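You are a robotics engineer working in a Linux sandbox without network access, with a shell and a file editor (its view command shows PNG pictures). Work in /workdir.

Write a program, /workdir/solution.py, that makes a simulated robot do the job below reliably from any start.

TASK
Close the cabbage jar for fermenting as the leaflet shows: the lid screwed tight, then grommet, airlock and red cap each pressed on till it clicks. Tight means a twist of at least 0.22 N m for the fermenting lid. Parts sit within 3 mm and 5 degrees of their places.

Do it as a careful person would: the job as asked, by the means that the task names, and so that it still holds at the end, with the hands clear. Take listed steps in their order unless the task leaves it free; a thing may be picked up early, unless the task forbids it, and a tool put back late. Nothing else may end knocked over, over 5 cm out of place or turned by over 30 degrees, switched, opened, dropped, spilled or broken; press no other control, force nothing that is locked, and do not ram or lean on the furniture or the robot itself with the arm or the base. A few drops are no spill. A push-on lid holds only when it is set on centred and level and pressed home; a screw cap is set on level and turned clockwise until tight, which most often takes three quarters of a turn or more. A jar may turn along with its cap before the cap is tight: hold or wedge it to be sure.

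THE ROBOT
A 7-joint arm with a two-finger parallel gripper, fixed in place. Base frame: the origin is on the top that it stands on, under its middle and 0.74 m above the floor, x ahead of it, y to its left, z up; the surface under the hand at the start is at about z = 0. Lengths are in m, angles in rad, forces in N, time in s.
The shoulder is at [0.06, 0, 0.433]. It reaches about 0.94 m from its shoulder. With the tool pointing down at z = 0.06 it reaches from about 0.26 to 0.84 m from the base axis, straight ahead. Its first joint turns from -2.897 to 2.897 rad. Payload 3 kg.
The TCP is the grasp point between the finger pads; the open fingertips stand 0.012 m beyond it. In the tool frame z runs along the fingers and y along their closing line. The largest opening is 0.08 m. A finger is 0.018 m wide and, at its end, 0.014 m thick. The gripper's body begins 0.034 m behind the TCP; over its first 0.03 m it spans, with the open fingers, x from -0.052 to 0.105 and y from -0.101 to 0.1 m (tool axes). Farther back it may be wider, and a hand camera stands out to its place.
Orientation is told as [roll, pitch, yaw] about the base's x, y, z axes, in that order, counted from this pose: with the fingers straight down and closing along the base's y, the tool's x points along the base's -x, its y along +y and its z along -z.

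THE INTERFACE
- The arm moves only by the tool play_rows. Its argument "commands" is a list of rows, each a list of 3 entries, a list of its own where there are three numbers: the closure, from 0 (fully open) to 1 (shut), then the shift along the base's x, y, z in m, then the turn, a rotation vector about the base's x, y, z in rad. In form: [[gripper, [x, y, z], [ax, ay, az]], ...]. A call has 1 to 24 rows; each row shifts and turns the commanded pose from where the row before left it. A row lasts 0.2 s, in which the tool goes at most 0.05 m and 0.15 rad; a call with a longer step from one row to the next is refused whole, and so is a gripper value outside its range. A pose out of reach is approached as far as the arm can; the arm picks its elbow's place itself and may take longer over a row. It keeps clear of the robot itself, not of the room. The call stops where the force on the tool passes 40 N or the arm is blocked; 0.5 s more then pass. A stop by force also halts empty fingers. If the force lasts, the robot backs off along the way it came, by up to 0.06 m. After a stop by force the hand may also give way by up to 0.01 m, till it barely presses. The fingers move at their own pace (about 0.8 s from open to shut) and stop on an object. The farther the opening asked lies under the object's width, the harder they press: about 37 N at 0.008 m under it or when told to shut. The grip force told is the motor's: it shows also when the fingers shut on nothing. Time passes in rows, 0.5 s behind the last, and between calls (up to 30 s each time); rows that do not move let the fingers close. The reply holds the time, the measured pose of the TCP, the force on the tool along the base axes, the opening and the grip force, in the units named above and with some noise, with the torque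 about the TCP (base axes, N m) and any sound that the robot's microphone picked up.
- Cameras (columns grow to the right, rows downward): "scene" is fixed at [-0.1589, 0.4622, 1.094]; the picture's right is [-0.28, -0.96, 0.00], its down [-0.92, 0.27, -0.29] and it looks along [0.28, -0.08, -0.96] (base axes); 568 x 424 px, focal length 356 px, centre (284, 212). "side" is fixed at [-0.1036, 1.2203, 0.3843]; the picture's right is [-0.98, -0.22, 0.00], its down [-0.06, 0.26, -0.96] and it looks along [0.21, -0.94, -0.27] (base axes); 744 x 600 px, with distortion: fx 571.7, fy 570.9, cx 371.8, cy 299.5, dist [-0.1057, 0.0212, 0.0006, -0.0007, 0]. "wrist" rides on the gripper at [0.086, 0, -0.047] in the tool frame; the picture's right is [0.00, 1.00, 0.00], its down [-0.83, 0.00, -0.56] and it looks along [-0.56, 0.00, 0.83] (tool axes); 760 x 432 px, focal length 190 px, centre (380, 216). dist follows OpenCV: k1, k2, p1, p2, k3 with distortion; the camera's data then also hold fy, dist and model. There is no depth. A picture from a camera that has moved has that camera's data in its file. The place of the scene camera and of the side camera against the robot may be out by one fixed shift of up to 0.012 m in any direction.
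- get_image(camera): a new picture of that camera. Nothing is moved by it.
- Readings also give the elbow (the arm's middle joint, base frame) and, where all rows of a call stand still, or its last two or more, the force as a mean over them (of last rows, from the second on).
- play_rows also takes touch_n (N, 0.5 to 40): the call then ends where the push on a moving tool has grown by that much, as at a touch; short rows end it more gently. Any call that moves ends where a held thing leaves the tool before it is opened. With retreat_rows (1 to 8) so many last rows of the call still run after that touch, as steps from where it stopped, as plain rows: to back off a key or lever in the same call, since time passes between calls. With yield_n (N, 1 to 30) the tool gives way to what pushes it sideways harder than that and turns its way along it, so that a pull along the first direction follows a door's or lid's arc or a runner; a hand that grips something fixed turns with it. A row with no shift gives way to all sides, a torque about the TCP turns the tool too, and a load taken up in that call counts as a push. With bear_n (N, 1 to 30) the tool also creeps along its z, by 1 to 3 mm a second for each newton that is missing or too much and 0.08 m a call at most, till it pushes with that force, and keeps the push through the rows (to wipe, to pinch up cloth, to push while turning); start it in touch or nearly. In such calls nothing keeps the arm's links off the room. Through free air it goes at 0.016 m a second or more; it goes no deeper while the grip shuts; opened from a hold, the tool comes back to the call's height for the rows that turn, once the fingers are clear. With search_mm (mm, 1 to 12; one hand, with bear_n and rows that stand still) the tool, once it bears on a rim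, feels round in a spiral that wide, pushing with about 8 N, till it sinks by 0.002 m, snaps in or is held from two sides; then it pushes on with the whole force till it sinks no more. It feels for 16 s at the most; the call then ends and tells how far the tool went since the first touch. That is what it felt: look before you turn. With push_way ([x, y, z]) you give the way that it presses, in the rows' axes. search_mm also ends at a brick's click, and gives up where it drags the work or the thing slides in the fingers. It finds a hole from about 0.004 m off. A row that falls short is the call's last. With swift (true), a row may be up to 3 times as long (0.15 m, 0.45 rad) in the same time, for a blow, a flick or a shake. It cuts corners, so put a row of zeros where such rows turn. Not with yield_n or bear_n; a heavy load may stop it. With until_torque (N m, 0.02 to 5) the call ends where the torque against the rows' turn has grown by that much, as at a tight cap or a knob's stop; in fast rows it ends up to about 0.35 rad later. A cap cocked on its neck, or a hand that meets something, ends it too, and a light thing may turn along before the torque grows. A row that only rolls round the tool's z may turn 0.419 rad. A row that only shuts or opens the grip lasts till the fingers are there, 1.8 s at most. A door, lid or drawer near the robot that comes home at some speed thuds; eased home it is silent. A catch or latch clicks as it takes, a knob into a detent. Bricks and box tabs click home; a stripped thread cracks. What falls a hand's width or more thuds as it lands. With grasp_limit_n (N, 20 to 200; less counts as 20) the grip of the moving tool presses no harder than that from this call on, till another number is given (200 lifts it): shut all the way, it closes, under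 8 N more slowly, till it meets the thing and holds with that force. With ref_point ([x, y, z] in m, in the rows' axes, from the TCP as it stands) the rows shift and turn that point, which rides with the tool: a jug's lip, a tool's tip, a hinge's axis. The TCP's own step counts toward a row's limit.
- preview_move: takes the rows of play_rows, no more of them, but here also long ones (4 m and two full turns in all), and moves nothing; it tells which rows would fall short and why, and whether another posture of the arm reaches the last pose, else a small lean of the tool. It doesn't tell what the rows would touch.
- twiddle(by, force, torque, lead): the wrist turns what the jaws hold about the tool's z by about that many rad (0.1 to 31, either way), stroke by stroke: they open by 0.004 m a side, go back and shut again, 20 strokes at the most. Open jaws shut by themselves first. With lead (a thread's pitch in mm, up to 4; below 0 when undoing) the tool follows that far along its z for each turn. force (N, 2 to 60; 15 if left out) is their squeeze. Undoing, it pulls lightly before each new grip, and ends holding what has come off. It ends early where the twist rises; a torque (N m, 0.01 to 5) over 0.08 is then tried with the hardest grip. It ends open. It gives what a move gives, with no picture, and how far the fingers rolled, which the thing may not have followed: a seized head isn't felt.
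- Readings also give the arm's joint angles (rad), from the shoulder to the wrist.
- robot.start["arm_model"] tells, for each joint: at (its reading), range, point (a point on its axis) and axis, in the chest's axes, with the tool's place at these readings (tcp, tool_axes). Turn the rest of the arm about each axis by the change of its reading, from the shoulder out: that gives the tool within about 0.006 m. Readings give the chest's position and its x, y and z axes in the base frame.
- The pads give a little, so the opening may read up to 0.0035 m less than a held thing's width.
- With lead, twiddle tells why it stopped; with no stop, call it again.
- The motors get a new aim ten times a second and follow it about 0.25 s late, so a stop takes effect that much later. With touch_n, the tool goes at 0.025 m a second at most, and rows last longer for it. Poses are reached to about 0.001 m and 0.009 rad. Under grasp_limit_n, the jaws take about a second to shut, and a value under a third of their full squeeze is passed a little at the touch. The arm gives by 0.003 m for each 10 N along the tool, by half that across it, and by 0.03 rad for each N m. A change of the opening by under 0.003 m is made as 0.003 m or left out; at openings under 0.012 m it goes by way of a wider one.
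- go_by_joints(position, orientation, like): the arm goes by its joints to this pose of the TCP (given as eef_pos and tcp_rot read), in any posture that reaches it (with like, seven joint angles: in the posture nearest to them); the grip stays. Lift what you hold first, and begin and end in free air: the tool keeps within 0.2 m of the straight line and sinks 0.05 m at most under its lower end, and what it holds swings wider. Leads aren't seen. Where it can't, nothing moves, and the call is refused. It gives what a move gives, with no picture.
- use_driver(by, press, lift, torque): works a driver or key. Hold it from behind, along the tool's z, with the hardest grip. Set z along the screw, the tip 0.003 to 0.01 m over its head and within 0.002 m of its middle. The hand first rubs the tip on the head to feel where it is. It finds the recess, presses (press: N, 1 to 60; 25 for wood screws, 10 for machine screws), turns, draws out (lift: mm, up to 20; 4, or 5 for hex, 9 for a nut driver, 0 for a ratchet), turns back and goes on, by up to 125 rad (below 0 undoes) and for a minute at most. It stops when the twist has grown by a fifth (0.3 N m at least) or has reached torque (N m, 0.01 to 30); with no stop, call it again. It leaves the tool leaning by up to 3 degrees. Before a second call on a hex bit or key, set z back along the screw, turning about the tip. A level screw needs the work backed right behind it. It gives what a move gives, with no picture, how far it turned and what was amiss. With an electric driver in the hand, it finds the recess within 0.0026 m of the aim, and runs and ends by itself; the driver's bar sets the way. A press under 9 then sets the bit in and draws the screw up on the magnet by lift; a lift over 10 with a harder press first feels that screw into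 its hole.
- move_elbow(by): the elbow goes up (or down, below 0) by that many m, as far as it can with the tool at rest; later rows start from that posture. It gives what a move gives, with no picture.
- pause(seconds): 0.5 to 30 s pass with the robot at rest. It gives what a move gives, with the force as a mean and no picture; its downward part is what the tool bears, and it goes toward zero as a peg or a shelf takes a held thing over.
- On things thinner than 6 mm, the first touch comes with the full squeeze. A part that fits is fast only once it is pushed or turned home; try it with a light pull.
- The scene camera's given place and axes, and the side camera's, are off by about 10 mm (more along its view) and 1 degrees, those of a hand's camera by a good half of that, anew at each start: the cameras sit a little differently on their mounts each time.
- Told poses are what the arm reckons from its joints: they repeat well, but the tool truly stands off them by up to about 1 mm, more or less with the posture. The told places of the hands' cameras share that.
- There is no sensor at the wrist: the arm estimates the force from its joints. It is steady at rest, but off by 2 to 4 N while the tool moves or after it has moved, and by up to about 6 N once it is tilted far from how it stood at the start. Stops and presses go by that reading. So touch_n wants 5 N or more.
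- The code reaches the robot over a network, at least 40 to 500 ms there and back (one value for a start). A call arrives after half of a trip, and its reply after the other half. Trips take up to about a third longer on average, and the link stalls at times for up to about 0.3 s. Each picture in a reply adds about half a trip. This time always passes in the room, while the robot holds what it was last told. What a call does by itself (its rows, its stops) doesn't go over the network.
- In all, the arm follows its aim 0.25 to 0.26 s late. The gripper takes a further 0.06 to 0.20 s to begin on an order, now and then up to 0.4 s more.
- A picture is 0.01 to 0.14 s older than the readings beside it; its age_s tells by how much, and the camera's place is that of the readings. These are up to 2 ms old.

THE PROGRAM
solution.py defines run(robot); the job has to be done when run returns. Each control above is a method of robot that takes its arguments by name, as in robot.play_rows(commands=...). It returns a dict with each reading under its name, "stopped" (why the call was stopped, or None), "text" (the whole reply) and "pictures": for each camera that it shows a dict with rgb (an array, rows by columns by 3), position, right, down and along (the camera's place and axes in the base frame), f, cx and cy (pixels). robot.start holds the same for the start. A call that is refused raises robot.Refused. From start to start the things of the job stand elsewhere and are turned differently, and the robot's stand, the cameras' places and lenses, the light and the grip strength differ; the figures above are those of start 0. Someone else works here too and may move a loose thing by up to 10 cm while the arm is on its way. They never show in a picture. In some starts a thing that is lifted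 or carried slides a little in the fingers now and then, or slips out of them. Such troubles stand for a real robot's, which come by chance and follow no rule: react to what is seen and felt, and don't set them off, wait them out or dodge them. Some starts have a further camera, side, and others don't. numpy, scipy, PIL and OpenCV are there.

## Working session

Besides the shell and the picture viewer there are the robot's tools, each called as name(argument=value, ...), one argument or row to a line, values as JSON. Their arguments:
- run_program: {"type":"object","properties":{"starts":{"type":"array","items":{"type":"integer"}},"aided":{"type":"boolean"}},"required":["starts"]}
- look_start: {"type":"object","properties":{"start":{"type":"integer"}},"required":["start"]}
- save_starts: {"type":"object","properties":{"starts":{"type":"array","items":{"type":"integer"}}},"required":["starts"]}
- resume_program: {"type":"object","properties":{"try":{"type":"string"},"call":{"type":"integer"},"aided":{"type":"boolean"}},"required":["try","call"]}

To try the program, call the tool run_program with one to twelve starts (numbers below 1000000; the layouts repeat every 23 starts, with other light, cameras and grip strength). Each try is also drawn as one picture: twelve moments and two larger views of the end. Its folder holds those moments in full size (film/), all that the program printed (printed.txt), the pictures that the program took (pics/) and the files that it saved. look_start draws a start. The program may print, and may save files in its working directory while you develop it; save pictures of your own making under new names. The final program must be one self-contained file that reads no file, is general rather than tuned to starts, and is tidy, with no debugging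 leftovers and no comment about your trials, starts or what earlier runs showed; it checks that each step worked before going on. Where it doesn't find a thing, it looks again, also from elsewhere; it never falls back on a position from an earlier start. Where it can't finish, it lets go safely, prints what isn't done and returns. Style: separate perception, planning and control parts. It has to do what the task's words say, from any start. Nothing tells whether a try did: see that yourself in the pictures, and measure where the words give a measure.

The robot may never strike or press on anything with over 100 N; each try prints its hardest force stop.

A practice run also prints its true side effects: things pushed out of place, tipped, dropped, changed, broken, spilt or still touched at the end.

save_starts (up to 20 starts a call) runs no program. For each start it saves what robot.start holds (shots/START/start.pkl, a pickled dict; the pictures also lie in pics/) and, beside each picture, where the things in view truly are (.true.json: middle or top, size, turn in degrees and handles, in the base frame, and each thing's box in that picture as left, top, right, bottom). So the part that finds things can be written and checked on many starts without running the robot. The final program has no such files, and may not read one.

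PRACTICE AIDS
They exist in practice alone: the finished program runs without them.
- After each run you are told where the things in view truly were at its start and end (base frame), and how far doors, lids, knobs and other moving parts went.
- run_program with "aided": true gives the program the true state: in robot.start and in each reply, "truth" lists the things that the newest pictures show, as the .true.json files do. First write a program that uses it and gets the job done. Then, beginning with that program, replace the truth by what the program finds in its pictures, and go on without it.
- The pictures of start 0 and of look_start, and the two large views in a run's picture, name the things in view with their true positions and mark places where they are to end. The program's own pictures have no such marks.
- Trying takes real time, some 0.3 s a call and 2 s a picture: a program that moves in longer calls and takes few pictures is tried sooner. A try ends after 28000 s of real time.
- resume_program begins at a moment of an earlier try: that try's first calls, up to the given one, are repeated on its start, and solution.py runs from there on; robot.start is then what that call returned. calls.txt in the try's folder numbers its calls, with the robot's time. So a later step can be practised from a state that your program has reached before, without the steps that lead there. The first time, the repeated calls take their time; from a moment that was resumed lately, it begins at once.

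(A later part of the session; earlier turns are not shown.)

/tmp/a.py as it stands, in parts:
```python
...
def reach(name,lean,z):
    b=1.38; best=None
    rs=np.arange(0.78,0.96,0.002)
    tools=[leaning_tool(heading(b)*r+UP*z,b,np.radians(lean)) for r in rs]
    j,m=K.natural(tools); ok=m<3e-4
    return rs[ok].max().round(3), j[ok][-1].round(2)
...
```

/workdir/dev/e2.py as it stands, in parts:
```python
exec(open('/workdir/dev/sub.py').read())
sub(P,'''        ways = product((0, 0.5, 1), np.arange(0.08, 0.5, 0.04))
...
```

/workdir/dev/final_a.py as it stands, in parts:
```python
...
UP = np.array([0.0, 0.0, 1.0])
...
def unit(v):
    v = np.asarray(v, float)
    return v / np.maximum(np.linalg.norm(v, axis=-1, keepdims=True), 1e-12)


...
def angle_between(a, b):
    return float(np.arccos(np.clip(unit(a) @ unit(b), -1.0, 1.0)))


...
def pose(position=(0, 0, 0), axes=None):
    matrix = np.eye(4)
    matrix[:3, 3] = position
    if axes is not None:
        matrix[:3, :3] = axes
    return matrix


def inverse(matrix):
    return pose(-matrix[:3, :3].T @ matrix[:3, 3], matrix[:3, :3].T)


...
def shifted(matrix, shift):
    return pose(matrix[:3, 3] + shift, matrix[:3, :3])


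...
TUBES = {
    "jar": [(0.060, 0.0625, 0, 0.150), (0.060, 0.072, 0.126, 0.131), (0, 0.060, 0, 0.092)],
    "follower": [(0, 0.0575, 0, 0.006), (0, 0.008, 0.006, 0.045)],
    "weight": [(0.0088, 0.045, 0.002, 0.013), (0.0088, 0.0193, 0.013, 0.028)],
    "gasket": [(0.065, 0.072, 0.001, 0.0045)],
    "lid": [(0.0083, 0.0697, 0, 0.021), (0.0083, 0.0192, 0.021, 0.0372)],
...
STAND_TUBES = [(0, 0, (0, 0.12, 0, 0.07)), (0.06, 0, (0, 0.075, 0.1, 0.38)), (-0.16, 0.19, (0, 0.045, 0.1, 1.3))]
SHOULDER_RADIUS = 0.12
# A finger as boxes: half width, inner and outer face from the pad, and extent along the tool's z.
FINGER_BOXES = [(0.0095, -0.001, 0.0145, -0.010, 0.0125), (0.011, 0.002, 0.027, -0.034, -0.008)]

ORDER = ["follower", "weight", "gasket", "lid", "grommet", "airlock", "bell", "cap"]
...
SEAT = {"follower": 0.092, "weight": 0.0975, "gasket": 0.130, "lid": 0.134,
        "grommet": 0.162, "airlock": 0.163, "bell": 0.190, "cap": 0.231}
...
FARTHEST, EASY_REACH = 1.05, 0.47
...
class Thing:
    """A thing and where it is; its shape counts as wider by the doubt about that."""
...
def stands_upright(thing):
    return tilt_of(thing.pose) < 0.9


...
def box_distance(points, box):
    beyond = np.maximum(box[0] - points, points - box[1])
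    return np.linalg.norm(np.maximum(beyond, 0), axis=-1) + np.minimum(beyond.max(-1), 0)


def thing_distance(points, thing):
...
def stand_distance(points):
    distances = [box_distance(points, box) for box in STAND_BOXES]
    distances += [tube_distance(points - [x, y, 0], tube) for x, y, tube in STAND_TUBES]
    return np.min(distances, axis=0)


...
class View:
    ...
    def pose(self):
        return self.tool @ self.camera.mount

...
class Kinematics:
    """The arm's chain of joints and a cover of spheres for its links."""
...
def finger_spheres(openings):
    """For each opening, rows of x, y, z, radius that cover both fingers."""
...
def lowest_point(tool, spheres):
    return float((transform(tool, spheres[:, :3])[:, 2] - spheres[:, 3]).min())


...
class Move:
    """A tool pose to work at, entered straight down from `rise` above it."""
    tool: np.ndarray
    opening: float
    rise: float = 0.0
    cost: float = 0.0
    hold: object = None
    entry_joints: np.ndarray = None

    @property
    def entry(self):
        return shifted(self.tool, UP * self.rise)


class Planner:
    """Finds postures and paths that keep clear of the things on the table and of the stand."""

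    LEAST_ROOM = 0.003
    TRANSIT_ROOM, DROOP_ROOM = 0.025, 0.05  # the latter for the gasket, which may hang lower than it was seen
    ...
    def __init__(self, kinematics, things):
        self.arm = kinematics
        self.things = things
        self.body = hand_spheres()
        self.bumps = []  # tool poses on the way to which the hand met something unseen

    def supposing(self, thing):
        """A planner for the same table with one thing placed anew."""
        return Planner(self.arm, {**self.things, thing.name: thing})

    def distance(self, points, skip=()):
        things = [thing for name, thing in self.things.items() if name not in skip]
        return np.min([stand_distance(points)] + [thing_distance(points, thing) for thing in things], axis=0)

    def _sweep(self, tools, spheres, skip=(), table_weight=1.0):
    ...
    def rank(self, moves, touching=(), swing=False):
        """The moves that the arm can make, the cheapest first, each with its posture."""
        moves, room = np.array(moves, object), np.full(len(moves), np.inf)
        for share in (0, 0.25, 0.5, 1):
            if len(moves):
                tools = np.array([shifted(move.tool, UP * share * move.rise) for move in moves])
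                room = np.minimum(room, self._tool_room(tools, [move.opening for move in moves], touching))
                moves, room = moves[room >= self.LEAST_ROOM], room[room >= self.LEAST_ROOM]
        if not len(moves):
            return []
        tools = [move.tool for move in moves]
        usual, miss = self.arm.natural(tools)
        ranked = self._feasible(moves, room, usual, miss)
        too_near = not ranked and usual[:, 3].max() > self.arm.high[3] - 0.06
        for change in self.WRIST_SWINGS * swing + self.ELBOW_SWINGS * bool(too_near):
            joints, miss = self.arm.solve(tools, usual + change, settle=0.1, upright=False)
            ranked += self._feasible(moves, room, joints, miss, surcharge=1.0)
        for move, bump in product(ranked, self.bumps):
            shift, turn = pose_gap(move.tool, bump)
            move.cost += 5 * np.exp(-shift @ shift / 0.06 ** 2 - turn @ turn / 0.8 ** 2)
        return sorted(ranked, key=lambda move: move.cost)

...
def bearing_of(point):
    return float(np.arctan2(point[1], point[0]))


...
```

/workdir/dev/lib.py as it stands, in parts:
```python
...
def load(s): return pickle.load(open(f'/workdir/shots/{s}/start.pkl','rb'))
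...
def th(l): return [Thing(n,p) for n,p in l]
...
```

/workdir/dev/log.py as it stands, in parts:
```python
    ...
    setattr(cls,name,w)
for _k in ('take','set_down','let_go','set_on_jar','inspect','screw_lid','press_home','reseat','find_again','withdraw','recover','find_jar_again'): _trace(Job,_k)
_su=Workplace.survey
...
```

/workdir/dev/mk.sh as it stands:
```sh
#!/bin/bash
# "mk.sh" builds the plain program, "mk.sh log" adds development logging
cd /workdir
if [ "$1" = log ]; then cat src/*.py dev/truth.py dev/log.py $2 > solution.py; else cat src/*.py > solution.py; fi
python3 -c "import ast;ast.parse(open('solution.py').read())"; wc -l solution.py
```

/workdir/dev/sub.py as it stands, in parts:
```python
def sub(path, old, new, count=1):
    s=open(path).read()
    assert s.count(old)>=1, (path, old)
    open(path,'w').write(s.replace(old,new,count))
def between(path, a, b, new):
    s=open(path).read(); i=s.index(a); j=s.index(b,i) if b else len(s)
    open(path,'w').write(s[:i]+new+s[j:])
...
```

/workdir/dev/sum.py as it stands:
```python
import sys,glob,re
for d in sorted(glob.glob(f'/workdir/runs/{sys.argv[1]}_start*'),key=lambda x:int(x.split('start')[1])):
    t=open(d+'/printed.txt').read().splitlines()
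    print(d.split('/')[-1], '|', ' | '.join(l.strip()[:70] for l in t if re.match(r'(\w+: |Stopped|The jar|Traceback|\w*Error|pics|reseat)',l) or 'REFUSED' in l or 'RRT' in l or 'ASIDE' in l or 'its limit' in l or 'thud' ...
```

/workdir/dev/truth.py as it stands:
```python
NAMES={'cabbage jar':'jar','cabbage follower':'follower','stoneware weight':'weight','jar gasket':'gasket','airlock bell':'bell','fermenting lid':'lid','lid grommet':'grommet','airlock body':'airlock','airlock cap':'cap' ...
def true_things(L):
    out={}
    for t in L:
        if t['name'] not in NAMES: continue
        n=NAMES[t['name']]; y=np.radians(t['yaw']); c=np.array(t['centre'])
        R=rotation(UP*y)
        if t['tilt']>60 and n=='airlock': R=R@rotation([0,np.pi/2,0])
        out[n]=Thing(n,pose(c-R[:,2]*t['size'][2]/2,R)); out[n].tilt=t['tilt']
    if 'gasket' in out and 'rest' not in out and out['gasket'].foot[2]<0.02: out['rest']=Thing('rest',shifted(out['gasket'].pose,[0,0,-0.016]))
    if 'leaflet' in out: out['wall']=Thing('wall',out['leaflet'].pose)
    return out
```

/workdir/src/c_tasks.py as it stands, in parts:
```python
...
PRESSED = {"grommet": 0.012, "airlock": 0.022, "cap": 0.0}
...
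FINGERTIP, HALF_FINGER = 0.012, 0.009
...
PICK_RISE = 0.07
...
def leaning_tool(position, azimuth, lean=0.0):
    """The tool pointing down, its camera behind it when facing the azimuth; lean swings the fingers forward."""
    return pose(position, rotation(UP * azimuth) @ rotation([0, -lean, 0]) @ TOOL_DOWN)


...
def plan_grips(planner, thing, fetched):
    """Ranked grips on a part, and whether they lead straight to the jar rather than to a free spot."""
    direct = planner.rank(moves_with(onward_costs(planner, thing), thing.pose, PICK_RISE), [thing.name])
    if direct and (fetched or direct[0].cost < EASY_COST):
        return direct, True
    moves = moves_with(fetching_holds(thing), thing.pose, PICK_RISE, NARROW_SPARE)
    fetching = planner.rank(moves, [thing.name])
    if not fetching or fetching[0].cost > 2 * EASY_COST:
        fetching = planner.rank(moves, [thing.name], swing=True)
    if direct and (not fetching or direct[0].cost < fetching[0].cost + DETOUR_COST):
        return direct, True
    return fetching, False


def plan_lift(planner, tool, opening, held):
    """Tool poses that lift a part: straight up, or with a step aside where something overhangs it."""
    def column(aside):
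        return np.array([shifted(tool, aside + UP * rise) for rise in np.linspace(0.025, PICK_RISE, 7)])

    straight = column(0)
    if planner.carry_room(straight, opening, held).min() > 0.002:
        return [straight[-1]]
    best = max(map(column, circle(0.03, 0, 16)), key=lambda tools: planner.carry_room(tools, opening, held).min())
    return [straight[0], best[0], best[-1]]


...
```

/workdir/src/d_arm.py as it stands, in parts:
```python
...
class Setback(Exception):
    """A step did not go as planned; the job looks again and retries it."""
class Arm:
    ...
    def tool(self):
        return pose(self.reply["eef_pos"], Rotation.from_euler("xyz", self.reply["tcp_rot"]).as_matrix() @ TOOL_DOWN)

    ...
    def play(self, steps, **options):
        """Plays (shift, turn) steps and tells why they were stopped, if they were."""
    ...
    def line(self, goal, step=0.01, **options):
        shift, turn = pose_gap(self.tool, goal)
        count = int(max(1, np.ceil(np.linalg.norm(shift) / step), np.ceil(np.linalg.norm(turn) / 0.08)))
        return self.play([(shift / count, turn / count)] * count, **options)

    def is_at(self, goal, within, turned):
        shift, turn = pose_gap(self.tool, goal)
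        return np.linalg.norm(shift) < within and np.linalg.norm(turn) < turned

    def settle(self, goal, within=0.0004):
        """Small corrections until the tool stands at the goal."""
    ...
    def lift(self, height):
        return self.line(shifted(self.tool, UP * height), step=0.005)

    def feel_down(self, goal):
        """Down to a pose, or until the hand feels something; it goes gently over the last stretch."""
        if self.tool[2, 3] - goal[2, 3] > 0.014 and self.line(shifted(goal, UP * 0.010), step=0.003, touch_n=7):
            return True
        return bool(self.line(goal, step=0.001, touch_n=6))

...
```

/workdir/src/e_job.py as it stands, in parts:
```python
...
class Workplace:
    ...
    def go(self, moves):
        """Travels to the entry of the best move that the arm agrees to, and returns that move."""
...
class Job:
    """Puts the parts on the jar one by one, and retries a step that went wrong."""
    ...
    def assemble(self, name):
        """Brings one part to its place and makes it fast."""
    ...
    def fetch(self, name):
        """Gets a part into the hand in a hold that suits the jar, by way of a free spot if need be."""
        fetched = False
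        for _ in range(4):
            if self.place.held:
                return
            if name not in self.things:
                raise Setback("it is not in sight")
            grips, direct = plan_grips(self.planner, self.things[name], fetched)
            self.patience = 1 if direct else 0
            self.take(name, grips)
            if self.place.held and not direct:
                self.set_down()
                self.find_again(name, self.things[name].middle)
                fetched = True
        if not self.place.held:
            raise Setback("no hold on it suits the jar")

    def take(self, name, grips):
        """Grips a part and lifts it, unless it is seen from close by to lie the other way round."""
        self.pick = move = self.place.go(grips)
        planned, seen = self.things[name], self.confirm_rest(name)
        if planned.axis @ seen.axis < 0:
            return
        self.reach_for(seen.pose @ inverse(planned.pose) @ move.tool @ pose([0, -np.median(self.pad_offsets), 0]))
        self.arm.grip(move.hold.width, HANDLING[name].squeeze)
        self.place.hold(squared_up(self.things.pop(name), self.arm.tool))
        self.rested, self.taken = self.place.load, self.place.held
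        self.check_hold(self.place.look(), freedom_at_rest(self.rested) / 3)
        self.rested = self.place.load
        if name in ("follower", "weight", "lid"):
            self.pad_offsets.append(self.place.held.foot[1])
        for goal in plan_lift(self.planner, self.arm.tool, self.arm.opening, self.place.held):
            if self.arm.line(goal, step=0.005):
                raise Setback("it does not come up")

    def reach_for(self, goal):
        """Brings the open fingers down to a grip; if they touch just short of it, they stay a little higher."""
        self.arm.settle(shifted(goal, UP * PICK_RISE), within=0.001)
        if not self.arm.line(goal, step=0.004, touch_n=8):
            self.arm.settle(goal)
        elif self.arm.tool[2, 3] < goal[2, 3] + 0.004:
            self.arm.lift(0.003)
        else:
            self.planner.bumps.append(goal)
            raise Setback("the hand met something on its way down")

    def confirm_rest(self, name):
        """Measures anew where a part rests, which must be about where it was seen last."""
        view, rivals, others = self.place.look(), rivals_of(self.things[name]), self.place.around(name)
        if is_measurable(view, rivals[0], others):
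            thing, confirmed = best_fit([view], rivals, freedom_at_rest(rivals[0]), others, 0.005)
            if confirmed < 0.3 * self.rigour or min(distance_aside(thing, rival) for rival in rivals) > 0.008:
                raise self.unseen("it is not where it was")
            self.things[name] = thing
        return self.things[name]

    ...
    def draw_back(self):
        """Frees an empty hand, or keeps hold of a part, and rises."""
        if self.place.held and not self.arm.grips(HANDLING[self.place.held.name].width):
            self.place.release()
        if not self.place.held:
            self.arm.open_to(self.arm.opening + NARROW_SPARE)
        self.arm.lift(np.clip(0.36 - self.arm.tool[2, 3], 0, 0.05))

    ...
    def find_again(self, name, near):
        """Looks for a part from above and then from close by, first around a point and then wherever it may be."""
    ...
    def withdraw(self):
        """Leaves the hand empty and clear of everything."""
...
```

```bash
cd /workdir; cat > /tmp/ed.py <<'EOF'
exec(open('/workdir/dev/sub.py').read())
sub(W,'''SHOULDER_RADIUS = 0.12
''','''SHOULDER_RADIUS = 0.12
# The plate with the margin that the robot keeps from its edges.
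PLATE_GUARD = (-0.206, -0.131, 0.07), (0.157, 0.231, 0.10)
''')
sub(P,'''        things = [thing for name, thing in self.things.items() if name not in skip]
        return np.min([stand_distance(points)] + [thing_distance(points, thing) for thing in things], axis=0)
''','''        distances = [thing_distance(points, thing) for name, thing in self.things.items() if name not in skip]
        return np.min(distances + [stand_distance(points), box_distance(points, PLATE_GUARD)], axis=0)
''')
sub(P,'''    """A tool pose to work at, entered straight down from `rise` above it."""''','''    """A tool pose to work at, entered in a straight line from `rise` above it and `back` behind the fingers."""''')
sub(P,'''    hold: object = None
    entry_joints: np.ndarray = None

    @property
    def entry(self):
        return shifted(self.tool, UP * self.rise)
''','''    hold: object = None
    back: float = 0.0
    entry_joints: np.ndarray = None

    @property
    def way_out(self):
        return UP * self.rise - self.tool[:3, 2] * self.back

    @property
    def entry(self):
        return shifted(self.tool, self.way_out)
''')
sub(P,"shifted(move.tool, UP * share * move.rise)","shifted(move.tool, share * move.way_out)")
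sub(P,"# tool poses on the way to which the hand met something unseen","# tool poses that the hand has failed to get to")
sub(T,'''        fetching = planner.rank(moves, [thing.name], swing=True)
''','''        moves += [replace(move, rise=0.01, back=PICK_RISE, cost=move.cost + 0.5) for move in moves]
        fetching = planner.rank(moves, [thing.name], swing=True)
''')
between(J,'    def reach_for(self, goal):','    def confirm_rest(self, name):','''    def reach_for(self, goal):
        """Brings the open fingers to a grip; if they touch just short of it, they stay a little higher."""
        self.planner.bumps.append(goal)
        self.arm.settle(shifted(goal, self.pick.way_out), within=0.001)
        if not self.arm.line(goal, step=0.004, touch_n=8):
            self.arm.settle(goal)
        elif self.arm.is_at(goal, 0.0045, 0.1):
            self.arm.lift(0.003)
        else:
            raise Setback("the hand met something on its way down")
        self.planner.bumps.pop()

''')
EOF
python3 /tmp/ed.py; cat dev/sub.py; sed -n 172,200p src/e_job.py; cat dev/lib.py | head -80
```

```text
def sub(path, old, new, count=1):
    s=open(path).read()
    assert s.count(old)>=1, (path, old)
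    open(path,'w').write(s.replace(old,new,count))
def between(path, a, b, new):
    s=open(path).read(); i=s.index(a); j=s.index(b,i) if b else len(s)
    open(path,'w').write(s[:i]+new+s[j:])
G,W,V,F,T3,S,K,P,T,CV,A,J=['/workdir/src/'+n+'.py' for n in 'a_geometry a_world b1_view b2_find b3_fit b4_scene c_kin c_plan c_tasks c_views d_arm e_job'.split()]
L='/workdir/dev/log.py'
        self.rested = self.place.load
        if name in ("follower", "weight", "lid"):
            self.pad_offsets.append(self.place.held.foot[1])
        for goal in plan_lift(self.planner, self.arm.tool, self.arm.opening, self.place.held):
            if self.arm.line(goal, step=0.005):
                raise Setback("it does not come up")

    def reach_for(self, goal):
        """Brings the open fingers to a grip; if they touch just short of it, they stay a little higher."""
        self.planner.bumps.append(goal)
        self.arm.settle(shifted(goal, self.pick.way_out), within=0.001)
        if not self.arm.line(goal, step=0.004, touch_n=8):
            self.arm.settle(goal)
        elif self.arm.is_at(goal, 0.0045, 0.1):
            self.arm.lift(0.003)
        else:
            raise Setback("the hand met something on its way down")
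        self.planner.bumps.pop()

    def confirm_rest(self, name):
        """Measures anew where a part rests, which must be about where it was seen last."""
        view, rivals, others = self.place.look(), rivals_of(self.things[name]), self.place.around(name)
        if is_measurable(view, rivals[0], others):
            thing, confirmed = best_fit([view], rivals, freedom_at_rest(rivals[0]), others, 0.005)
            if confirmed < 0.3 * self.rigour or min(distance_aside(thing, rival) for rival in rivals) > 0.008:
                raise self.unseen("it is not where it was")
            self.things[name] = thing
        return self.things[name]

import pickle,time,json,glob,sys
for f in sorted(glob.glob('/workdir/src/*.py')): exec(compile(open(f).read(),f,'exec'))
exec(open('/workdir/dev/truth.py').read())
def load(s): return pickle.load(open(f'/workdir/shots/{s}/start.pkl','rb'))
def truths(s):
    T={}
    for k in (s%23,s):
      for f in glob.glob(f'/workdir/shots/{k}/pics/*.true.json'):
        for t in json.load(open(f))['things']: T[t['name']]=t
    return true_things(T.values())

def survey(s):
    d=pickle.load(open(glob.glob(f'/workdir/runs/02[23]_start{s%23+23}/survey.pkl')[0],'rb'))
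    S=d['start']; tool=pose(S['eef_pos'],Rotation.from_euler('xyz',S['tcp_rot']).as_matrix()@TOOL_DOWN)
    cam=Camera(S['pictures']['wrist'],tool); V=[]
    for v in d['views']:
        p=dict(v['pic']); p['rgb']=cv2.imdecode(p['rgb'],1); V.append(View(cam,p,0.08))
    return cam,V,true_things(d['truth'].values()),S
def overlay(view,things,half=None,scale=4,centre=None):
    c=view.project(centre if centre is not None else things[0].middle); half=half or 40
    M=np.array([[scale,0,-scale*(c[0]-half)],[0,scale,-scale*(c[1]-half)]])
    im=np.clip(cv2.warpAffine(view.rgb,M,(2*half*scale,)*2,flags=cv2.INTER_CUBIC),0,255).astype(np.uint8)[:,:,::-1].copy()
    for t in things:
        m=match_edges(view,t,[o for o in things if o is not t],0.0004)
        if m is None: continue
        for p,r,w in zip(view.project(transform(t.pose,m.points)),m.misses(t.pose),m.weights):
            cv2.circle(im,tuple((M@[*p,1]*8).round().astype(int)),9,(0,255,255) if abs(r)<1 and w>.3 else (255,0,255),-1,cv2.LINE_AA,3)
    return im
def tile(ims,cols,out='/workdir/dev/v.png'):
    H=max(i.shape[0] for i in ims); W=max(i.shape[1] for i in ims)
    ims=[cv2.copyMakeBorder(i,0,H-i.shape[0],0,W-i.shape[1],cv2.BORDER_CONSTANT) for i in ims]
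    while len(ims)%cols: ims.append(np.zeros_like(ims[0]))
    cv2.imwrite(out,np.vstack([np.hstack(ims[i:i+cols]) for i in range(0,len(ims),cols)]))
def closeups(s):
    d=pickle.load(open(f'/workdir/runs/024_start{s}/survey.pkl','rb'))
    S=d['start']; tool=pose(S['eef_pos'],Rotation.from_euler('xyz',S['tcp_rot']).as_matrix()@TOOL_DOWN)
    cam=Camera(S['pictures']['wrist'],tool); V={}
    for v in d['views']:
        p=dict(v['pic']); p['rgb']=cv2.imdecode(p['rgb'],1); V.setdefault(v['tag'],[]).append(View(cam,p,0.08))
    W=true_things(d['truth'].values()); N=['lid','follower','cap','bell']
    fit(V['far'],[W[n] for n in N],SLIDING,[W['jar']],0.012,camera_freedom=MOUNT_FREEDOM)
    fit(V['far']+V['lid']+V['follower']+V['cap'],[W[n] for n in N],SLIDING,[W['jar']],0.003,camera_freedom=MOUNT_FREEDOM)
    return cam,V,W

def replay(run):
    """camera, fit records, and a function n,opening -> View"""
    from PIL import Image
    lens,tm,corr,rec=pickle.load(open(f'/workdir/runs/{run}/fits.pkl','rb'))
    cam=Camera.__new__(Camera); cam.lens,cam.told_mount,cam.correction=lens,tm,corr
    files=sorted(glob.glob(f'/workdir/runs/{run}/pics/*_wrist.png'),key=lambda f:int(f.split('/')[-1].split('_')[0]))
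    def view(n,opening):
        p=json.load(open(files[n][:-3]+'json')); p['rgb']=np.array(Image.open(files[n]).convert('RGB')); v=View(cam,p,opening); v.n=n; return v
    return cam,rec,view
def th(l): return [Thing(n,p) for n,p in l]
def offline(run,n=11):
    """calibrated camera, things read, view(n,opening), planner of a plain run"""
    from PIL import Image
    S=load(int(run.split('start')[1])); tool=pose(S['eef_pos'],Rotation.from_euler('xyz',S['tcp_rot']).as_matrix()@TOOL_DOWN)
    cam=Camera(S['pictures']['wrist'],tool)
    files=sorted(glob.glob(f'/workdir/runs/{run}/pics/*_wrist.png'),key=lambda f:int(f.split('/')[-1].split('_')[0]))
    def view(n,opening=0.08):
        p=json.load(open(files[n][:-3]+'json')); p['rgb']=np.array(Image.open(files[n]).convert('RGB')); v=View(cam,p,opening); v.n=n; return v
    import os; c=f'/workdir/runs/{run}/off.pkl'
    if os.path.exists(c): cam.correction,T=pickle.load(open(c,'rb')); T={k:Thing(k,p) for k,p in T.items()}
    else:
        V=[view(i) for i in range(1,n+1)]; assert calibrate(V); T=read_table(V); pickle.dump((cam.correction,{k:t.pose for k,t in T.items()}),open(c,'wb'))
    return cam,T,view,Planner(Kinematics(S),T)
```

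```bash
cd /workdir; cat > /tmp/t.py <<'EOF'
exec(open('/workdir/dev/lib.py').read())
S=load(202); corr,th=pickle.load(open('/workdir/runs/074_start202/state.pkl','rb'))
things={k:Thing(k,p) for k,p in th.items()}
j=things['jar'].foot
for k in ORDER[:6]: things[k]=Thing(k,pose([*j[:2],SEAT[k]]))
pl=Planner(Kinematics(S),things)
for name in ('bell','cap'):
  for xy in ([0.03,-0.145],[0.03,-0.155],[0.03,-0.135],[0.0,-0.17],[0.1,-0.14],[-0.05,-0.14],[0.17,0.0],[0.19,0.1],[0.05,0.25],[0.05,0.235]):
    old=things[name]; t0=time.time()
    things[name]=t=Thing(name,pose([*xy,0]))
    g,d=plan_grips(pl,t,False)
    m=g[0] if g else None
    print(name,xy,len(g),d,m and (round(m.cost,2),m.back,round(np.degrees(angle_between(m.tool[:3,2],-UP))),m.entry_joints.round(2),[np.round(x[:3,3]-m.tool[:3,3],3).tolist() for x in plan_lift(pl.supposing(Thing(name,pose([2,2,0]))),m.tool,0.02,Thing(name,inverse(m.tool)@t.pose))]),'%.1fs'%(time.time()-t0))
    things[name]=old
EOF
python3 /tmp/t.py
```

```text
bell [0.03, -0.145] 2 True (np.float64(2.93), 0.0, 45, array([-1.64,  0.32, -0.05,  2.89, -0.11,  0.72, -0.01]), [[0.0, 0.0, 0.07]]) 0.5s
bell [0.03, -0.155] 8 True (np.float64(1.76), 0.0, 45, array([-1.75,  0.32, -0.  ,  2.86, -0.01,  0.75, -0.  ]), [[0.0, 0.0, 0.07]]) 0.4s
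bell [0.03, -0.135] 15 False (np.float64(2.8), 0.07, 55, array([-1.53,  0.53, -0.03,  2.61, -0.15,  0.96, -0.02]), [[0.0, 0.0, 0.025], [-0.0, -0.03, 0.025], [-0.0, -0.03, 0.07]]) 0.7s
bell [0.0, -0.17] 21 True (np.float64(1.58), 0.0, 45, array([-1.92,  0.34,  0.  ,  2.79,  0.01,  0.79,  0.  ]), [[0.0, 0.0, 0.07]]) 0.4s
bell [0.1, -0.14] 44 False (np.float64(2.58), 0.07, 50, array([-1.58,  0.46,  0.04,  2.68,  0.18,  0.87,  0.02]), [[0.0, 0.0, 0.025], [0.0, -0.03, 0.025], [0.0, -0.03, 0.07]]) 0.7s
bell [-0.05, -0.14] 48 False (np.float64(2.48), 0.07, 50, array([-1.86,  0.48, -0.05,  2.62, -0.3 ,  0.91, -0.05]), [[0.0, 0.0, 0.025], [-0.011, -0.028, 0.025], [-0.011, -0.028, 0.07]]) 0.7s
bell [0.17, 0.0] 0 False None 0.6s
bell [0.19, 0.1] 15 True (np.float64(1.75), 0.0, 45, array([0.47, 0.33, 0.07, 2.85, 0.17, 0.75, 0.02]), [[0.0, 0.0, 0.07]]) 0.4s
bell [0.05, 0.25] 12 True (np.float64(1.24), 0.0, 35, array([1.59, 0.33, 0.01, 2.71, 0.02, 0.71, 0.01]), [[0.0, 0.0, 0.07]]) 0.4s
bell [0.05, 0.235] 37 False (np.float64(1.9), 0.07, 35, array([1.59, 0.37, 0.01, 2.63, 0.02, 0.75, 0.01]), [[0.0, 0.0, 0.025], [0.0, 0.03, 0.025], [0.0, 0.03, 0.07]]) 0.7s
cap [0.03, -0.145] 0 False None 0.6s
cap [0.03, -0.155] 0 False None 0.6s
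cap [0.03, -0.135] 0 False None 0.6s
cap [0.0, -0.17] 5 True (np.float64(3.09), 0.0, 25, array([-1.37,  0.36, -0.34,  3.02, -0.08,  0.2 , -3.38]), [[0.0, 0.0, 0.07]]) 0.5s
cap [0.1, -0.14] 16 False (np.float64(4.16), 0.07, 45, array([-1.63,  0.48,  0.09,  2.73,  0.17,  0.71,  0.04]), [[0.0, 0.0, 0.025], [0.0, -0.03, 0.025], [0.0, -0.03, 0.07]]) 0.7s
cap [-0.05, -0.14] 10 False (np.float64(4.0), 0.07, 50, array([-1.71,  0.55, -0.1 ,  2.62, -0.37,  0.83, -0.05]), [[0.0, 0.0, 0.025], [-0.0, -0.03, 0.025], [-0.0, -0.03, 0.07]]) 0.7s
cap [0.17, 0.0] 0 False None 0.6s
cap [0.19, 0.1] 7 True (np.float64(2.78), 0.0, 45, array([0.44, 0.43, 0.08, 2.82, 0.15, 0.68, 0.03]), [[0.0, 0.0, 0.07]]) 0.5s
cap [0.05, 0.25] 1 True (np.float64(3.61), 0.0, 45, array([1.59, 0.5 , 0.01, 2.56, 0.02, 0.87, 0.01]), [[0.0, 0.0, 0.025], [0.011, 0.028, 0.025], [0.011, 0.028, 0.07]]) 0.5s
cap [0.05, 0.235] 25 False (np.float64(3.88), 0.07, 50, array([1.59, 0.63, 0.  , 2.35, 0.02, 1.03, 0.01]), [[0.0, 0.0, 0.025], [0.0, 0.03, 0.025], [0.0, 0.03, 0.07]]) 0.7s
```

```bash
cd /workdir; cat runs/068_start206/printed.txt | cut -c1-200 | head -20; tail -3 runs/068_start206/calls.txt; cat > /tmp/ed.py <<'EOF'
exec(open('/workdir/dev/sub.py').read())
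sub(P,"for share in (0, 0.25, 0.5, 1):","for share in np.linspace(0, 1, 5):")
sub(T,'''def plan_lift(''','''def plan_drag(planner, thing):
    """Ranked moves that set the shut fingertips on a part's near edge, and the way from there toward easy reach."""
    outward = (thing.middle - planner.arm.shoulder) * (1, 1, 0)
    way = unit(EASY_REACH * unit(outward) - outward)
    _, radius, _, top = max(TUBES[thing.name], key=lambda tube: tube[1])
    spot = thing.foot + way * max(radius - 0.007, 0) + UP * top
    tools = [leaning_tool(spot, bearing_of(-way) + yaw, lean) @ pose([HALF_FINGER, 0, -FINGERTIP])
             for yaw in (-0.3, 0, 0.3) for lean in np.radians(np.arange(20, 61, 5))]
    return planner.rank([Move(tool, 0.0, 0.02) for tool in tools], [thing.name], swing=True), way


def plan_lift(''')
sub(J,'''            self.patience = 1 if direct else 0
            self.take(name, grips)
''','''            if not grips and stands_upright(self.things[name]):
                self.drag_nearer(name)
                continue
            self.patience = 1 if direct else 0
            self.take(name, grips)
''')
sub(J,'''    def take(self, name, grips):''','''    def drag_nearer(self, name):
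        """Draws a part that the fingers cannot get round over the table with their tips."""
        moves, way = plan_drag(self.planner, self.things[name])
        move = self.place.go(moves)
        if self.arm.feel_down(shifted(move.tool, -UP * 0.004)):
            self.arm.play([(0.004 * way, np.zeros(3))] * 15, bear_n=10, push_way=[0, 0, -1])
        self.arm.line(shifted(self.arm.tool, UP * 0.04 + 0.01 * way), step=0.005)
        self.find_again(name, self.things[name].middle + 0.05 * way)

    def take(self, name, grips):''')
EOF
python3 /tmp/ed.py; cat > /tmp/t.py <<'EOF'
exec(open('/workdir/dev/lib.py').read())
S=load(202); corr,th=pickle.load(open('/workdir/runs/074_start202/state.pkl','rb'))
things={k:Thing(k,p) for k,p in th.items() if k in('jar',)}
j=things['jar'].foot
for k in ORDER[:6]: things[k]=Thing(k,pose([*j[:2],SEAT[k]]))
pl=Planner(Kinematics(S),things)
t=leaning_tool([0,0,0],0,0.7)@pose([HALF_FINGER,0,-FINGERTIP]); print(t.round(4), lowest_point(t,finger_spheres(0)[0]))
for name in ('follower','weight','lid','grommet','bell','cap'):
  out=[]
  for D in np.arange(0.83,0.93,0.01):
    old=things.get(name); things[name]=t=Thing(name,pose([0.06+D*0.6,D*0.8,0]))
    out.append('%.2f:%d/%d'%(D,len(plan_grips(pl,t,False)[0]),len(plan_drag(pl,t)[0])))
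  for xy in ([0.03,-0.145],[0.03,-0.135],[0.17,0],[0.16,0.05]):
    things[name]=t=Thing(name,pose([*xy,0]))
    out.append('%s:%d/%d'%(xy,len(plan_grips(pl,t,False)[0]),len(plan_drag(pl,t)[0])))
  if old: things[name]=old
  else: things.pop(name)
  print(name,*out)
EOF
python3 /tmp/t.py
```

```text
weight: it is not in the hand
weight: the arm finds no way there
weight: the arm finds no way there
weight: the arm finds no way there
weight: the arm finds no way there
weight: the arm finds no way there
weight: the arm finds no way there
weight: the arm finds no way there
Stopped: the weight did not get to its place. Not done: weight, gasket, lid, grommet, airlock, bell, cap.
295 519.3 s play_rows
296 521.3 s go_by_joints
297 523.2 s go_by_joints
[[-0.7648  0.      0.6442 -0.0146]
 [ 0.      1.      0.      0.    ]
 [-0.6442  0.     -0.7648  0.0034]
 [ 0.      0.      0.      1.    ]] -0.011186858495756256
follower 0.83:115/0 0.84:85/0 0.85:47/0 0.86:11/0 0.87:0/0 0.88:0/0 0.89:0/0 0.90:0/0 0.91:0/0 0.92:0/0 0.93:0/0 [0.03, -0.145]:5/0 [0.03, -0.135]:15/0 [0.17, 0]:0/0 [0.16, 0.05]:0/0
weight 0.83:96/33 0.84:61/33 0.85:35/34 0.86:0/37 0.87:0/39 0.88:0/31 0.89:0/14 0.90:0/0 0.91:0/0 0.92:0/0 0.93:0/0 [0.03, -0.145]:3/45 [0.03, -0.135]:15/40 [0.17, 0]:0/0 [0.16, 0.05]:0/20
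lid 0.83:106/33 0.84:77/33 0.85:44/33 0.86:11/33 0.87:0/34 0.88:0/35 0.89:0/37 0.90:0/39 0.91:0/26 0.92:0/14 0.93:0/0 [0.03, -0.145]:4/42 [0.03, -0.135]:7/42 [0.17, 0]:0/0 [0.16, 0.05]:0/33
grommet 0.83:51/37 0.84:18/39 0.85:0/26 0.86:0/0 0.87:0/0 0.88:0/0 0.89:0/0 0.90:0/0 0.91:0/0 0.92:0/0 0.93:0/0 [0.03, -0.145]:3/15 [0.03, -0.135]:19/0 [0.17, 0]:0/2 [0.16, 0.05]:4/0
bell 0.83:45/63 0.84:36/65 0.85:19/67 0.86:6/48 0.87:0/30 0.88:0/0 0.89:0/0 0.90:0/0 0.91:0/0 0.92:0/0 0.93:0/0 [0.03, -0.145]:2/31 [0.03, -0.135]:15/17 [0.17, 0]:4/3 [0.16, 0.05]:0/8
cap 0.83:20/24 0.84:4/24 0.85:0/26 0.86:0/13 0.87:0/0 0.88:0/0 0.89:0/0 0.90:0/0 0.91:0/0 0.92:0/0 0.93:0/0 [0.03, -0.145]:1/20 [0.03, -0.135]:10/0 [0.17, 0]:0/3 [0.16, 0.05]:4/0
```

```bash
cd /workdir; cat > /tmp/ed.py <<'EOF'
exec(open('/workdir/dev/sub.py').read())
sub(T,'''    tools = [leaning_tool(spot, bearing_of(-way) + yaw, lean) @ pose([HALF_FINGER, 0, -FINGERTIP])
             for yaw in (-0.3, 0, 0.3) for lean in np.radians(np.arange(20, 61, 5))]
''','''    tools = [leaning_tool(spot, azimuth, lean) @ pose([-HALF_FINGER * np.sign(lean), 0, -FINGERTIP])
             for azimuth in np.radians(np.arange(0, 360, 10)) for lean in np.radians(np.arange(-50, 51, 10))]
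''')
EOF
python3 /tmp/ed.py; python3 /tmp/t.py; grep -n "get_image" runs/068_start206/calls.txt | sed -n '11,40p' | tr '\n' ' '
```

```text
[[-0.7648  0.      0.6442 -0.0146]
 [ 0.      1.      0.      0.    ]
 [-0.6442  0.     -0.7648  0.0034]
 [ 0.      0.      0.      1.    ]] -0.011186858495756256
follower 0.83:115/536 0.84:85/447 0.85:47/325 0.86:11/272 0.87:0/220 0.88:0/136 0.89:0/94 0.90:0/0 0.91:0/0 0.92:0/0 0.93:0/0 [0.03, -0.145]:5/180 [0.03, -0.135]:15/121 [0.17, 0]:0/4 [0.16, 0.05]:0/65
weight 0.83:96/445 0.84:61/320 0.85:35/271 0.86:0/218 0.87:0/144 0.88:0/94 0.89:0/20 0.90:0/0 0.91:0/0 0.92:0/0 0.93:0/0 [0.03, -0.145]:3/151 [0.03, -0.135]:15/89 [0.17, 0]:0/1 [0.16, 0.05]:0/65
lid 0.83:106/835 0.84:77/767 0.85:44/523 0.86:11/425 0.87:0/308 0.88:0/255 0.89:0/209 0.90:0/132 0.91:0/74 0.92:0/0 0.93:0/0 [0.03, -0.145]:4/285 [0.03, -0.135]:7/228 [0.17, 0]:0/4 [0.16, 0.05]:0/135
grommet 0.83:51/215 0.84:18/145 0.85:0/10 0.86:0/0 0.87:0/0 0.88:0/0 0.89:0/0 0.90:0/0 0.91:0/0 0.92:0/0 0.93:0/0 [0.03, -0.145]:3/19 [0.03, -0.135]:19/11 [0.17, 0]:0/0 [0.16, 0.05]:4/8
bell 0.83:45/288 0.84:36/195 0.85:19/155 0.86:6/80 0.87:0/0 0.88:0/0 0.89:0/0 0.90:0/0 0.91:0/0 0.92:0/0 0.93:0/0 [0.03, -0.145]:2/37 [0.03, -0.135]:15/0 [0.17, 0]:4/0 [0.16, 0.05]:0/0
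cap 0.83:20/252 0.84:4/176 0.85:0/55 0.86:0/0 0.87:0/0 0.88:0/0 0.89:0/0 0.90:0/0 0.91:0/0 0.92:0/0 0.93:0/0 [0.03, -0.145]:1/40 [0.03, -0.135]:10/18 [0.17, 0]:0/0 [0.16, 0.05]:4/12
36:36 46.7 s get_image 42:42 82.1 s get_image 53:53 95.8 s get_image 60:60 108.0 s get_image 64:64 112.3 s get_image 73:73 131.4 s get_image 77:77 136.8 s get_image 82:82 145.5 s get_image 102:102 171.1 s get_image 109:109 181.6 s get_image 113:113 186.5 s get_image 117:117 191.4 s get_image 122:122 202.8 s get_image 126:126 207.7 s get_image 130:130 212.5 s get_image 136:136 231.1 s get_image 140:140 236.0 s get_image 144:144 240.9 s get_image 149:149 252.5 s get_image 153:153 257.4 s get_image 157:157 262.3 s get_image 163:163 280.3 s get_image 167:167 285.2 s get_image 171:171 290.1 s get_image 176:176 302.1 s get_image 180:180 307.0 s get_image 184:184 311.8 s get_image 190:190 329.4 s get_image 194:194 334.3 s get_image 198:198 339.2 s get_image 
```

```bash
cd /workdir; sed -i "s/'recover','find_jar_again'/'recover','find_jar_again','drag_nearer'/" dev/log.py; dev/mk.sh log
```

```text
2174 solution.py
```

run_program(
  starts=[206,202],
  aided=true,
)

```text
start 206: the program ran to its end; ended at 815 s after 489 calls; force stops 0; side effects: none; picture: runs/078_start206/film.png
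truly, at the start (base frame, m): cabbage jar middle [0.318, 0.411, 0.075], turned 141.0 degrees; cabbage follower middle [0.17, 0.616, 0.023], turned 3.0 degrees; stoneware weight middle [0.125, 0.786, 0.014], turned 39.0 degrees; jar gasket middle [0.331, 0.691, 0.018], turned -93.0 degrees; airlock bell middle [0.184, 0.395, 0.018], turned 24.0 degrees; fermenting lid middle [0.289, 0.176, 0.019], turned -6.0 degrees; lid grommet middle [0.289, -0.029, 0.009], turned -55.0 degrees; airlock body middle [0.08, 0.394, 0.018], turned -138.0 degrees; airlock cap middle [0.313, 0.042, 0.006], turned 154.0 degrees; sauerkraut leaflet middle [0.563, 0.142, 0.133], turned -90.0 degrees; airlock block middle [0.16, 0.19, 0.012], turned -90.0 degrees
truly, at the end (base frame, m): cabbage jar middle [0.318, 0.411, 0.075], turned 140.0 degrees; cabbage follower middle [0.318, 0.413, 0.115], turned -50.0 degrees; stoneware weight middle [0.318, 0.414, 0.111], turned 13.0 degrees; jar gasket middle [0.317, 0.412, 0.132], turned 25.0 degrees; airlock bell middle [0.318, 0.412, 0.208], turned -137.0 degrees; fermenting lid middle [0.318, 0.411, 0.153], turned -168.0 degrees; lid grommet middle [0.318, 0.411, 0.171], turned 15.0 degrees; airlock body middle [0.318, 0.411, 0.201], turned 39.0 degrees; airlock cap middle [0.318, 0.411, 0.237], turned -156.0 degrees; airlock block middle [0.16, 0.19, 0.012], turned -90.0 degrees
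 0.81 moved [ 0.5 -0.1 -1.1] err [-0.6  0.7 -1.1] tilt 1/0 w 0.0799
press_home cap t 783.4 [0.3169 0.412  0.3049]
   stop t 792.3 [0.318, 0.4124, 0.2566] [1.7, 0.7, 0.8] stopped in row 9: the force on the tool changed by as much as was aske
   HEARD snap, pop t 801.5 [0.3171, 0.4119, 0.255] [1.6, -0.1, 7.8]
   HEARD snap t 802.8 [0.3171, 0.4119, 0.255] [1.5, 0.0, 7.6]
   press 0.0(+2,-1,1) 0.0(+2,-0,2) 0.1(+1,-1,4) 0.1(+1,-1,4) 0.2(+2,-1,6) 0.3(+1,-2,8) 1.6(+1,-1,8) 1.6(+1,-1,8) 1.5(+0,-1,4) 0.6(+0,-1,-2) catches 3
The jar is closed.
withdraw t 807.5 [0.317  0.4115 0.2862]
pics 66 calls 423
                                                                                                                                                                                                                                                                                                                                                                                                                                                                                                                                                                                                                                                                                                                                                                                                                                                                                                                                                                                                                                                                                                                                                                                                                                                                                                                                                                                                                                                                                                                                                                                                                                                                                                                                                                                                                                                                          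                                                                                                  .

start 202: the program ran to its end; ended at 787 s after 439 calls; force stops 0; side effects: none; picture: runs/078_start202/film.png
truly, at the start (base frame, m): cabbage jar middle [0.353, -0.09, 0.075], turned 144.0 degrees; cabbage follower middle [0.565, 0.129, 0.023], turned -103.0 degrees; stoneware weight middle [0.473, 0.311, 0.014], turned -81.0 degrees; jar gasket middle [0.691, -0.084, 0.018], turned -166.0 degrees; airlock bell middle [0.028, -0.218, 0.018], turned -110.0 degrees; fermenting lid middle [0.281, -0.303, 0.019], turned 110.0 degrees; lid grommet middle [0.459, -0.227, 0.009], turned 1.0 degrees; airlock body middle [0.326, 0.128, 0.018], turned 148.0 degrees; airlock cap middle [0.067, -0.322, 0.006], turned -3.0 degrees; gasket rest middle [0.691, -0.084, 0.008], turned -166.0 degrees; airlock block middle [0.177, -0.191, 0.012], turned -135.0 degrees
truly, at the end (base frame, m): cabbage jar middle [0.353, -0.09, 0.075], turned 143.0 degrees; cabbage follower middle [0.353, -0.091, 0.115], turned -134.0 degrees; stoneware weight middle [0.353, -0.092, 0.111], turned -143.0 degrees; jar gasket middle [0.352, -0.089, 0.132], turned 81.0 degrees; airlock bell middle [0.351, -0.089, 0.208], turned -31.0 degrees; fermenting lid middle [0.353, -0.09, 0.153], turned -41.0 degrees; lid grommet middle [0.353, -0.09, 0.171], turned 2.0 degrees; airlock body middle [0.353, -0.09, 0.201], turned -12.0 degrees; airlock cap middle [0.353, -0.09, 0.239], turned 67.0 degrees; airlock block middle [0.177, -0.191, 0.012], turned -135.0 degrees
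0 w 0.0413
  pic 57 stack airlock conf [0.66] moved [0.1 0.1 0. ] err [-1.5  0.6  1. ] tilt 0/0
let_go t 738.9 [ 0.3535 -0.0898  0.2537]
inspect cap t 742.1 [ 0.3525 -0.0898  0.2803]
  pic 59 fit cap 1 conf 0.71 moved [-0.1 -1.7 -2.9] err [-1.6 -1.2 -2.9] tilt 1/0 w 0.0800
press_home cap t 759.2 [ 0.3512 -0.0891  0.3045]
   HEARD snap t 775.5 [0.3515, -0.0897, 0.257] [-0.6, -1.4, 1.3]
   stop t 775.5 [0.3515, -0.0897, 0.257] [-0.6, -1.4, 1.3] stopped in row 7: the force on the tool changed by as much as was aske
The jar is closed.
withdraw t 777.6 [ 0.3508 -0.0893  0.2874]
pics 59 calls 380
                                                                                                                                                                                                                                                                                                                                                                                                                                                                                                                                                                                                                                                                                                                                                                                                                                                                                                                                                                                                                                                                                                                                                                                                                                                                                                                                                                                                                                                                                                                                                                                                                                                                                                                                                                                                                                                                          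                                                                                                  .
```

```bash
cd /workdir; python3 dev/sum.py 078; awk '/^take weight/{f=1} /^set_on_jar weight/{exit} f' runs/078_start206/printed.txt | cut -c1-200; echo; awk '/^take bell/{f=1} /^set_on_jar bell/{exit} f' runs/078_start202/printed.txt | cut -c1-200
```

```text
078_start202 | gasket: it is not seen between the fingers | The jar is closed. | pics 59 calls 380
078_start206 | follower: it is not where it was | HEARD snap, pop t 801.5 [0.3171, 0.4119, 0.255] [1.6, -0.1, 7.8] | The jar is closed. | pics 66 calls 423
take weight t 175.5 [0.3172 0.4115 0.21  ]
  pic 25 fit weight 1 conf 0.42 moved [-0.1 -0.5  0. ] err [-0.3  0.5  0. ] tilt 0/0 w 0.0601
  pic 26 fit weight 1 conf 0.57 moved [-0.5  0.6  0. ] err [-0.8  0.9 -0. ] tilt 0/0 w 0.0391

take bell t 616.9 [ 0.3509 -0.0881  0.2834]
  pic 48 fit bell 1 conf 0.76 moved [3.3 0.3 0. ] err [ 1.8  0.3 -0.5] tilt 0/0 w 0.0405
  pic 49 fit bell 1 conf 0.71 moved [-0.1 -0.6  0. ] err [ 1.7 -0.3 -0.5] tilt 0/0 w 0.0200
```

```bash
cd /workdir; cat > dev/probe_resume.py <<'EOF'

_n.append(1)
def run(robot):
    now=robot.start
    class R:
        def __getattr__(s,k): return getattr(robot,k)
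    r=R(); r.start=_pickle.load(open(f'/workdir/shots/{P_START}/start.pkl','rb'))
    job=Job(r); job.arm.reply=now; job.arm.closure=1-job.arm.opening/0.08
    corr,th=_pickle.load(open(f'/workdir/runs/{P_STATE}_start{P_START}/state.pkl','rb'))
    job.place.camera.correction=corr
    for k,p in th.items(): job.things[k]=Thing(k,p)
    job.place.known_table=[p[:3,3] for k,p in th.items() if k!='wall']
    j=job.things['jar'].foot; i=ORDER.index(P_NAMES[0])
    for k in ORDER[:i]: job.things[k]=Thing(k,pose([*j[:2],SEAT[k]]))
    job.done=ORDER[:i]; job.arm.catches=sum(k in PRESSED for k in job.done)
    try:
        job.draw_back()
        job.find_again(P_NAMES[0],np.array(P_NEAR))
        for k in P_NAMES: job.assemble(k)
        print('ok',job.arm.catches)
    except Setback as s: print('Stopped',s)
    job.withdraw(); print(' '*1900+'.')
EOF
cat > dev/res.sh <<'EOF'
#!/bin/bash
# res.sh START STATE_RUN "['names']" "[near]"
cd /workdir; echo "P_START,P_STATE,P_NAMES,P_NEAR=$1,'$2',$3,$4" > /tmp/pp.py; cat dev/probe_resume.py >> /tmp/pp.py; dev/mk.sh log /tmp/pp.py
EOF
chmod +x dev/res.sh; dev/res.sh 206 078 "['weight']" "[0.164,0.869,0.014]"; ls shots/206; sed -n 100,112p runs/068_start206/calls.txt
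```

```text
2197 solution.py
pics
start.pkl
100 169.8 s play_rows
101 170.9 s play_rows
102 171.1 s get_image
103 172.3 s play_rows
104 175.1 s play_rows
105 176.6 s play_rows
106 178.5 s go_by_joints
107 180.3 s go_by_joints
108 181.4 s play_rows
109 181.6 s get_image
110 183.5 s go_by_joints
111 185.2 s go_by_joints
112 186.3 s play_rows
```

resume_program(
  try="068_start206",
  call=117,
  aided=true,
)

```text
start 206: the program ran to its end; ended at 467 s after 158 calls; force stops 0; side effects: none; picture: runs/079_start206/film.png
truly, at the start (base frame, m): cabbage jar middle [0.318, 0.411, 0.075], turned 141.0 degrees; cabbage follower middle [0.17, 0.616, 0.023], turned 3.0 degrees; stoneware weight middle [0.125, 0.786, 0.014], turned 39.0 degrees; jar gasket middle [0.331, 0.691, 0.018], turned -93.0 degrees; airlock bell middle [0.184, 0.395, 0.018], turned 24.0 degrees; fermenting lid middle [0.289, 0.176, 0.019], turned -6.0 degrees; lid grommet middle [0.289, -0.029, 0.009], turned -55.0 degrees; airlock body middle [0.08, 0.394, 0.018], turned -138.0 degrees; airlock cap middle [0.313, 0.042, 0.006], turned 154.0 degrees; sauerkraut leaflet middle [0.563, 0.142, 0.133], turned -90.0 degrees; airlock block middle [0.16, 0.19, 0.012], turned -90.0 degrees
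truly, at the end (base frame, m): cabbage jar middle [0.318, 0.411, 0.075], turned 141.0 degrees; cabbage follower middle [0.318, 0.411, 0.115], turned -127.0 degrees; stoneware weight middle [0.318, 0.412, 0.111], turned -121.0 degrees; jar gasket middle [0.331, 0.691, 0.018], turned -93.0 degrees; airlock bell middle [0.184, 0.395, 0.018], turned 24.0 degrees; fermenting lid middle [0.289, 0.176, 0.019], turned -6.0 degrees; lid grommet middle [0.289, -0.029, 0.009], turned -55.0 degrees; airlock body middle [0.08, 0.394, 0.018], turned -138.0 degrees; airlock cap middle [0.313, 0.042, 0.006], turned 154.0 degrees; airlock block middle [0.16, 0.19, 0.012], turned -90.0 degrees
 0.7  0. ] tilt 0/0
  pic 25 fit weight 1 conf 0.59 moved [-0.1 -0.2  0.4] err [-0.2 -0.1  0.4] tilt 0/0 w 0.0396
  pic 25 stack jar conf [0.42] moved [-0. -0.  0.] err [-0.2  0.6  0. ] tilt 0/0
   stop t 438.9 [0.3181, 0.4121, 0.1261] [-0.2, -0.3, -1.2] stopped in row 8: the force on the tool changed by as much as was aske
let_go t 438.9 [0.3181 0.4121 0.1261]
inspect weight t 443.8 [0.318  0.4116 0.2006]
  pic 27 fit weight 1 conf 0.58 moved [-0.4  1.1 -1.7] err [-0.6  0.7 -1.2] tilt 0/0 w 0.0797
press_home weight t 461.6 [0.3178 0.4113 0.2101]
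ok 0
withdraw t 461.6 [0.3178 0.4113 0.2101]
                                                                                                                                                                                                                                                                                                                                                                                                                                                                                                                                                                                                                                                                                                                                                                                                                                                                                                                                                                                                                                                                                                                                                                                                                                                                                                                                                                                                                                                                                                                                                                                                                                                                                                                                                                                                                                                                                                                                                                            .
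```

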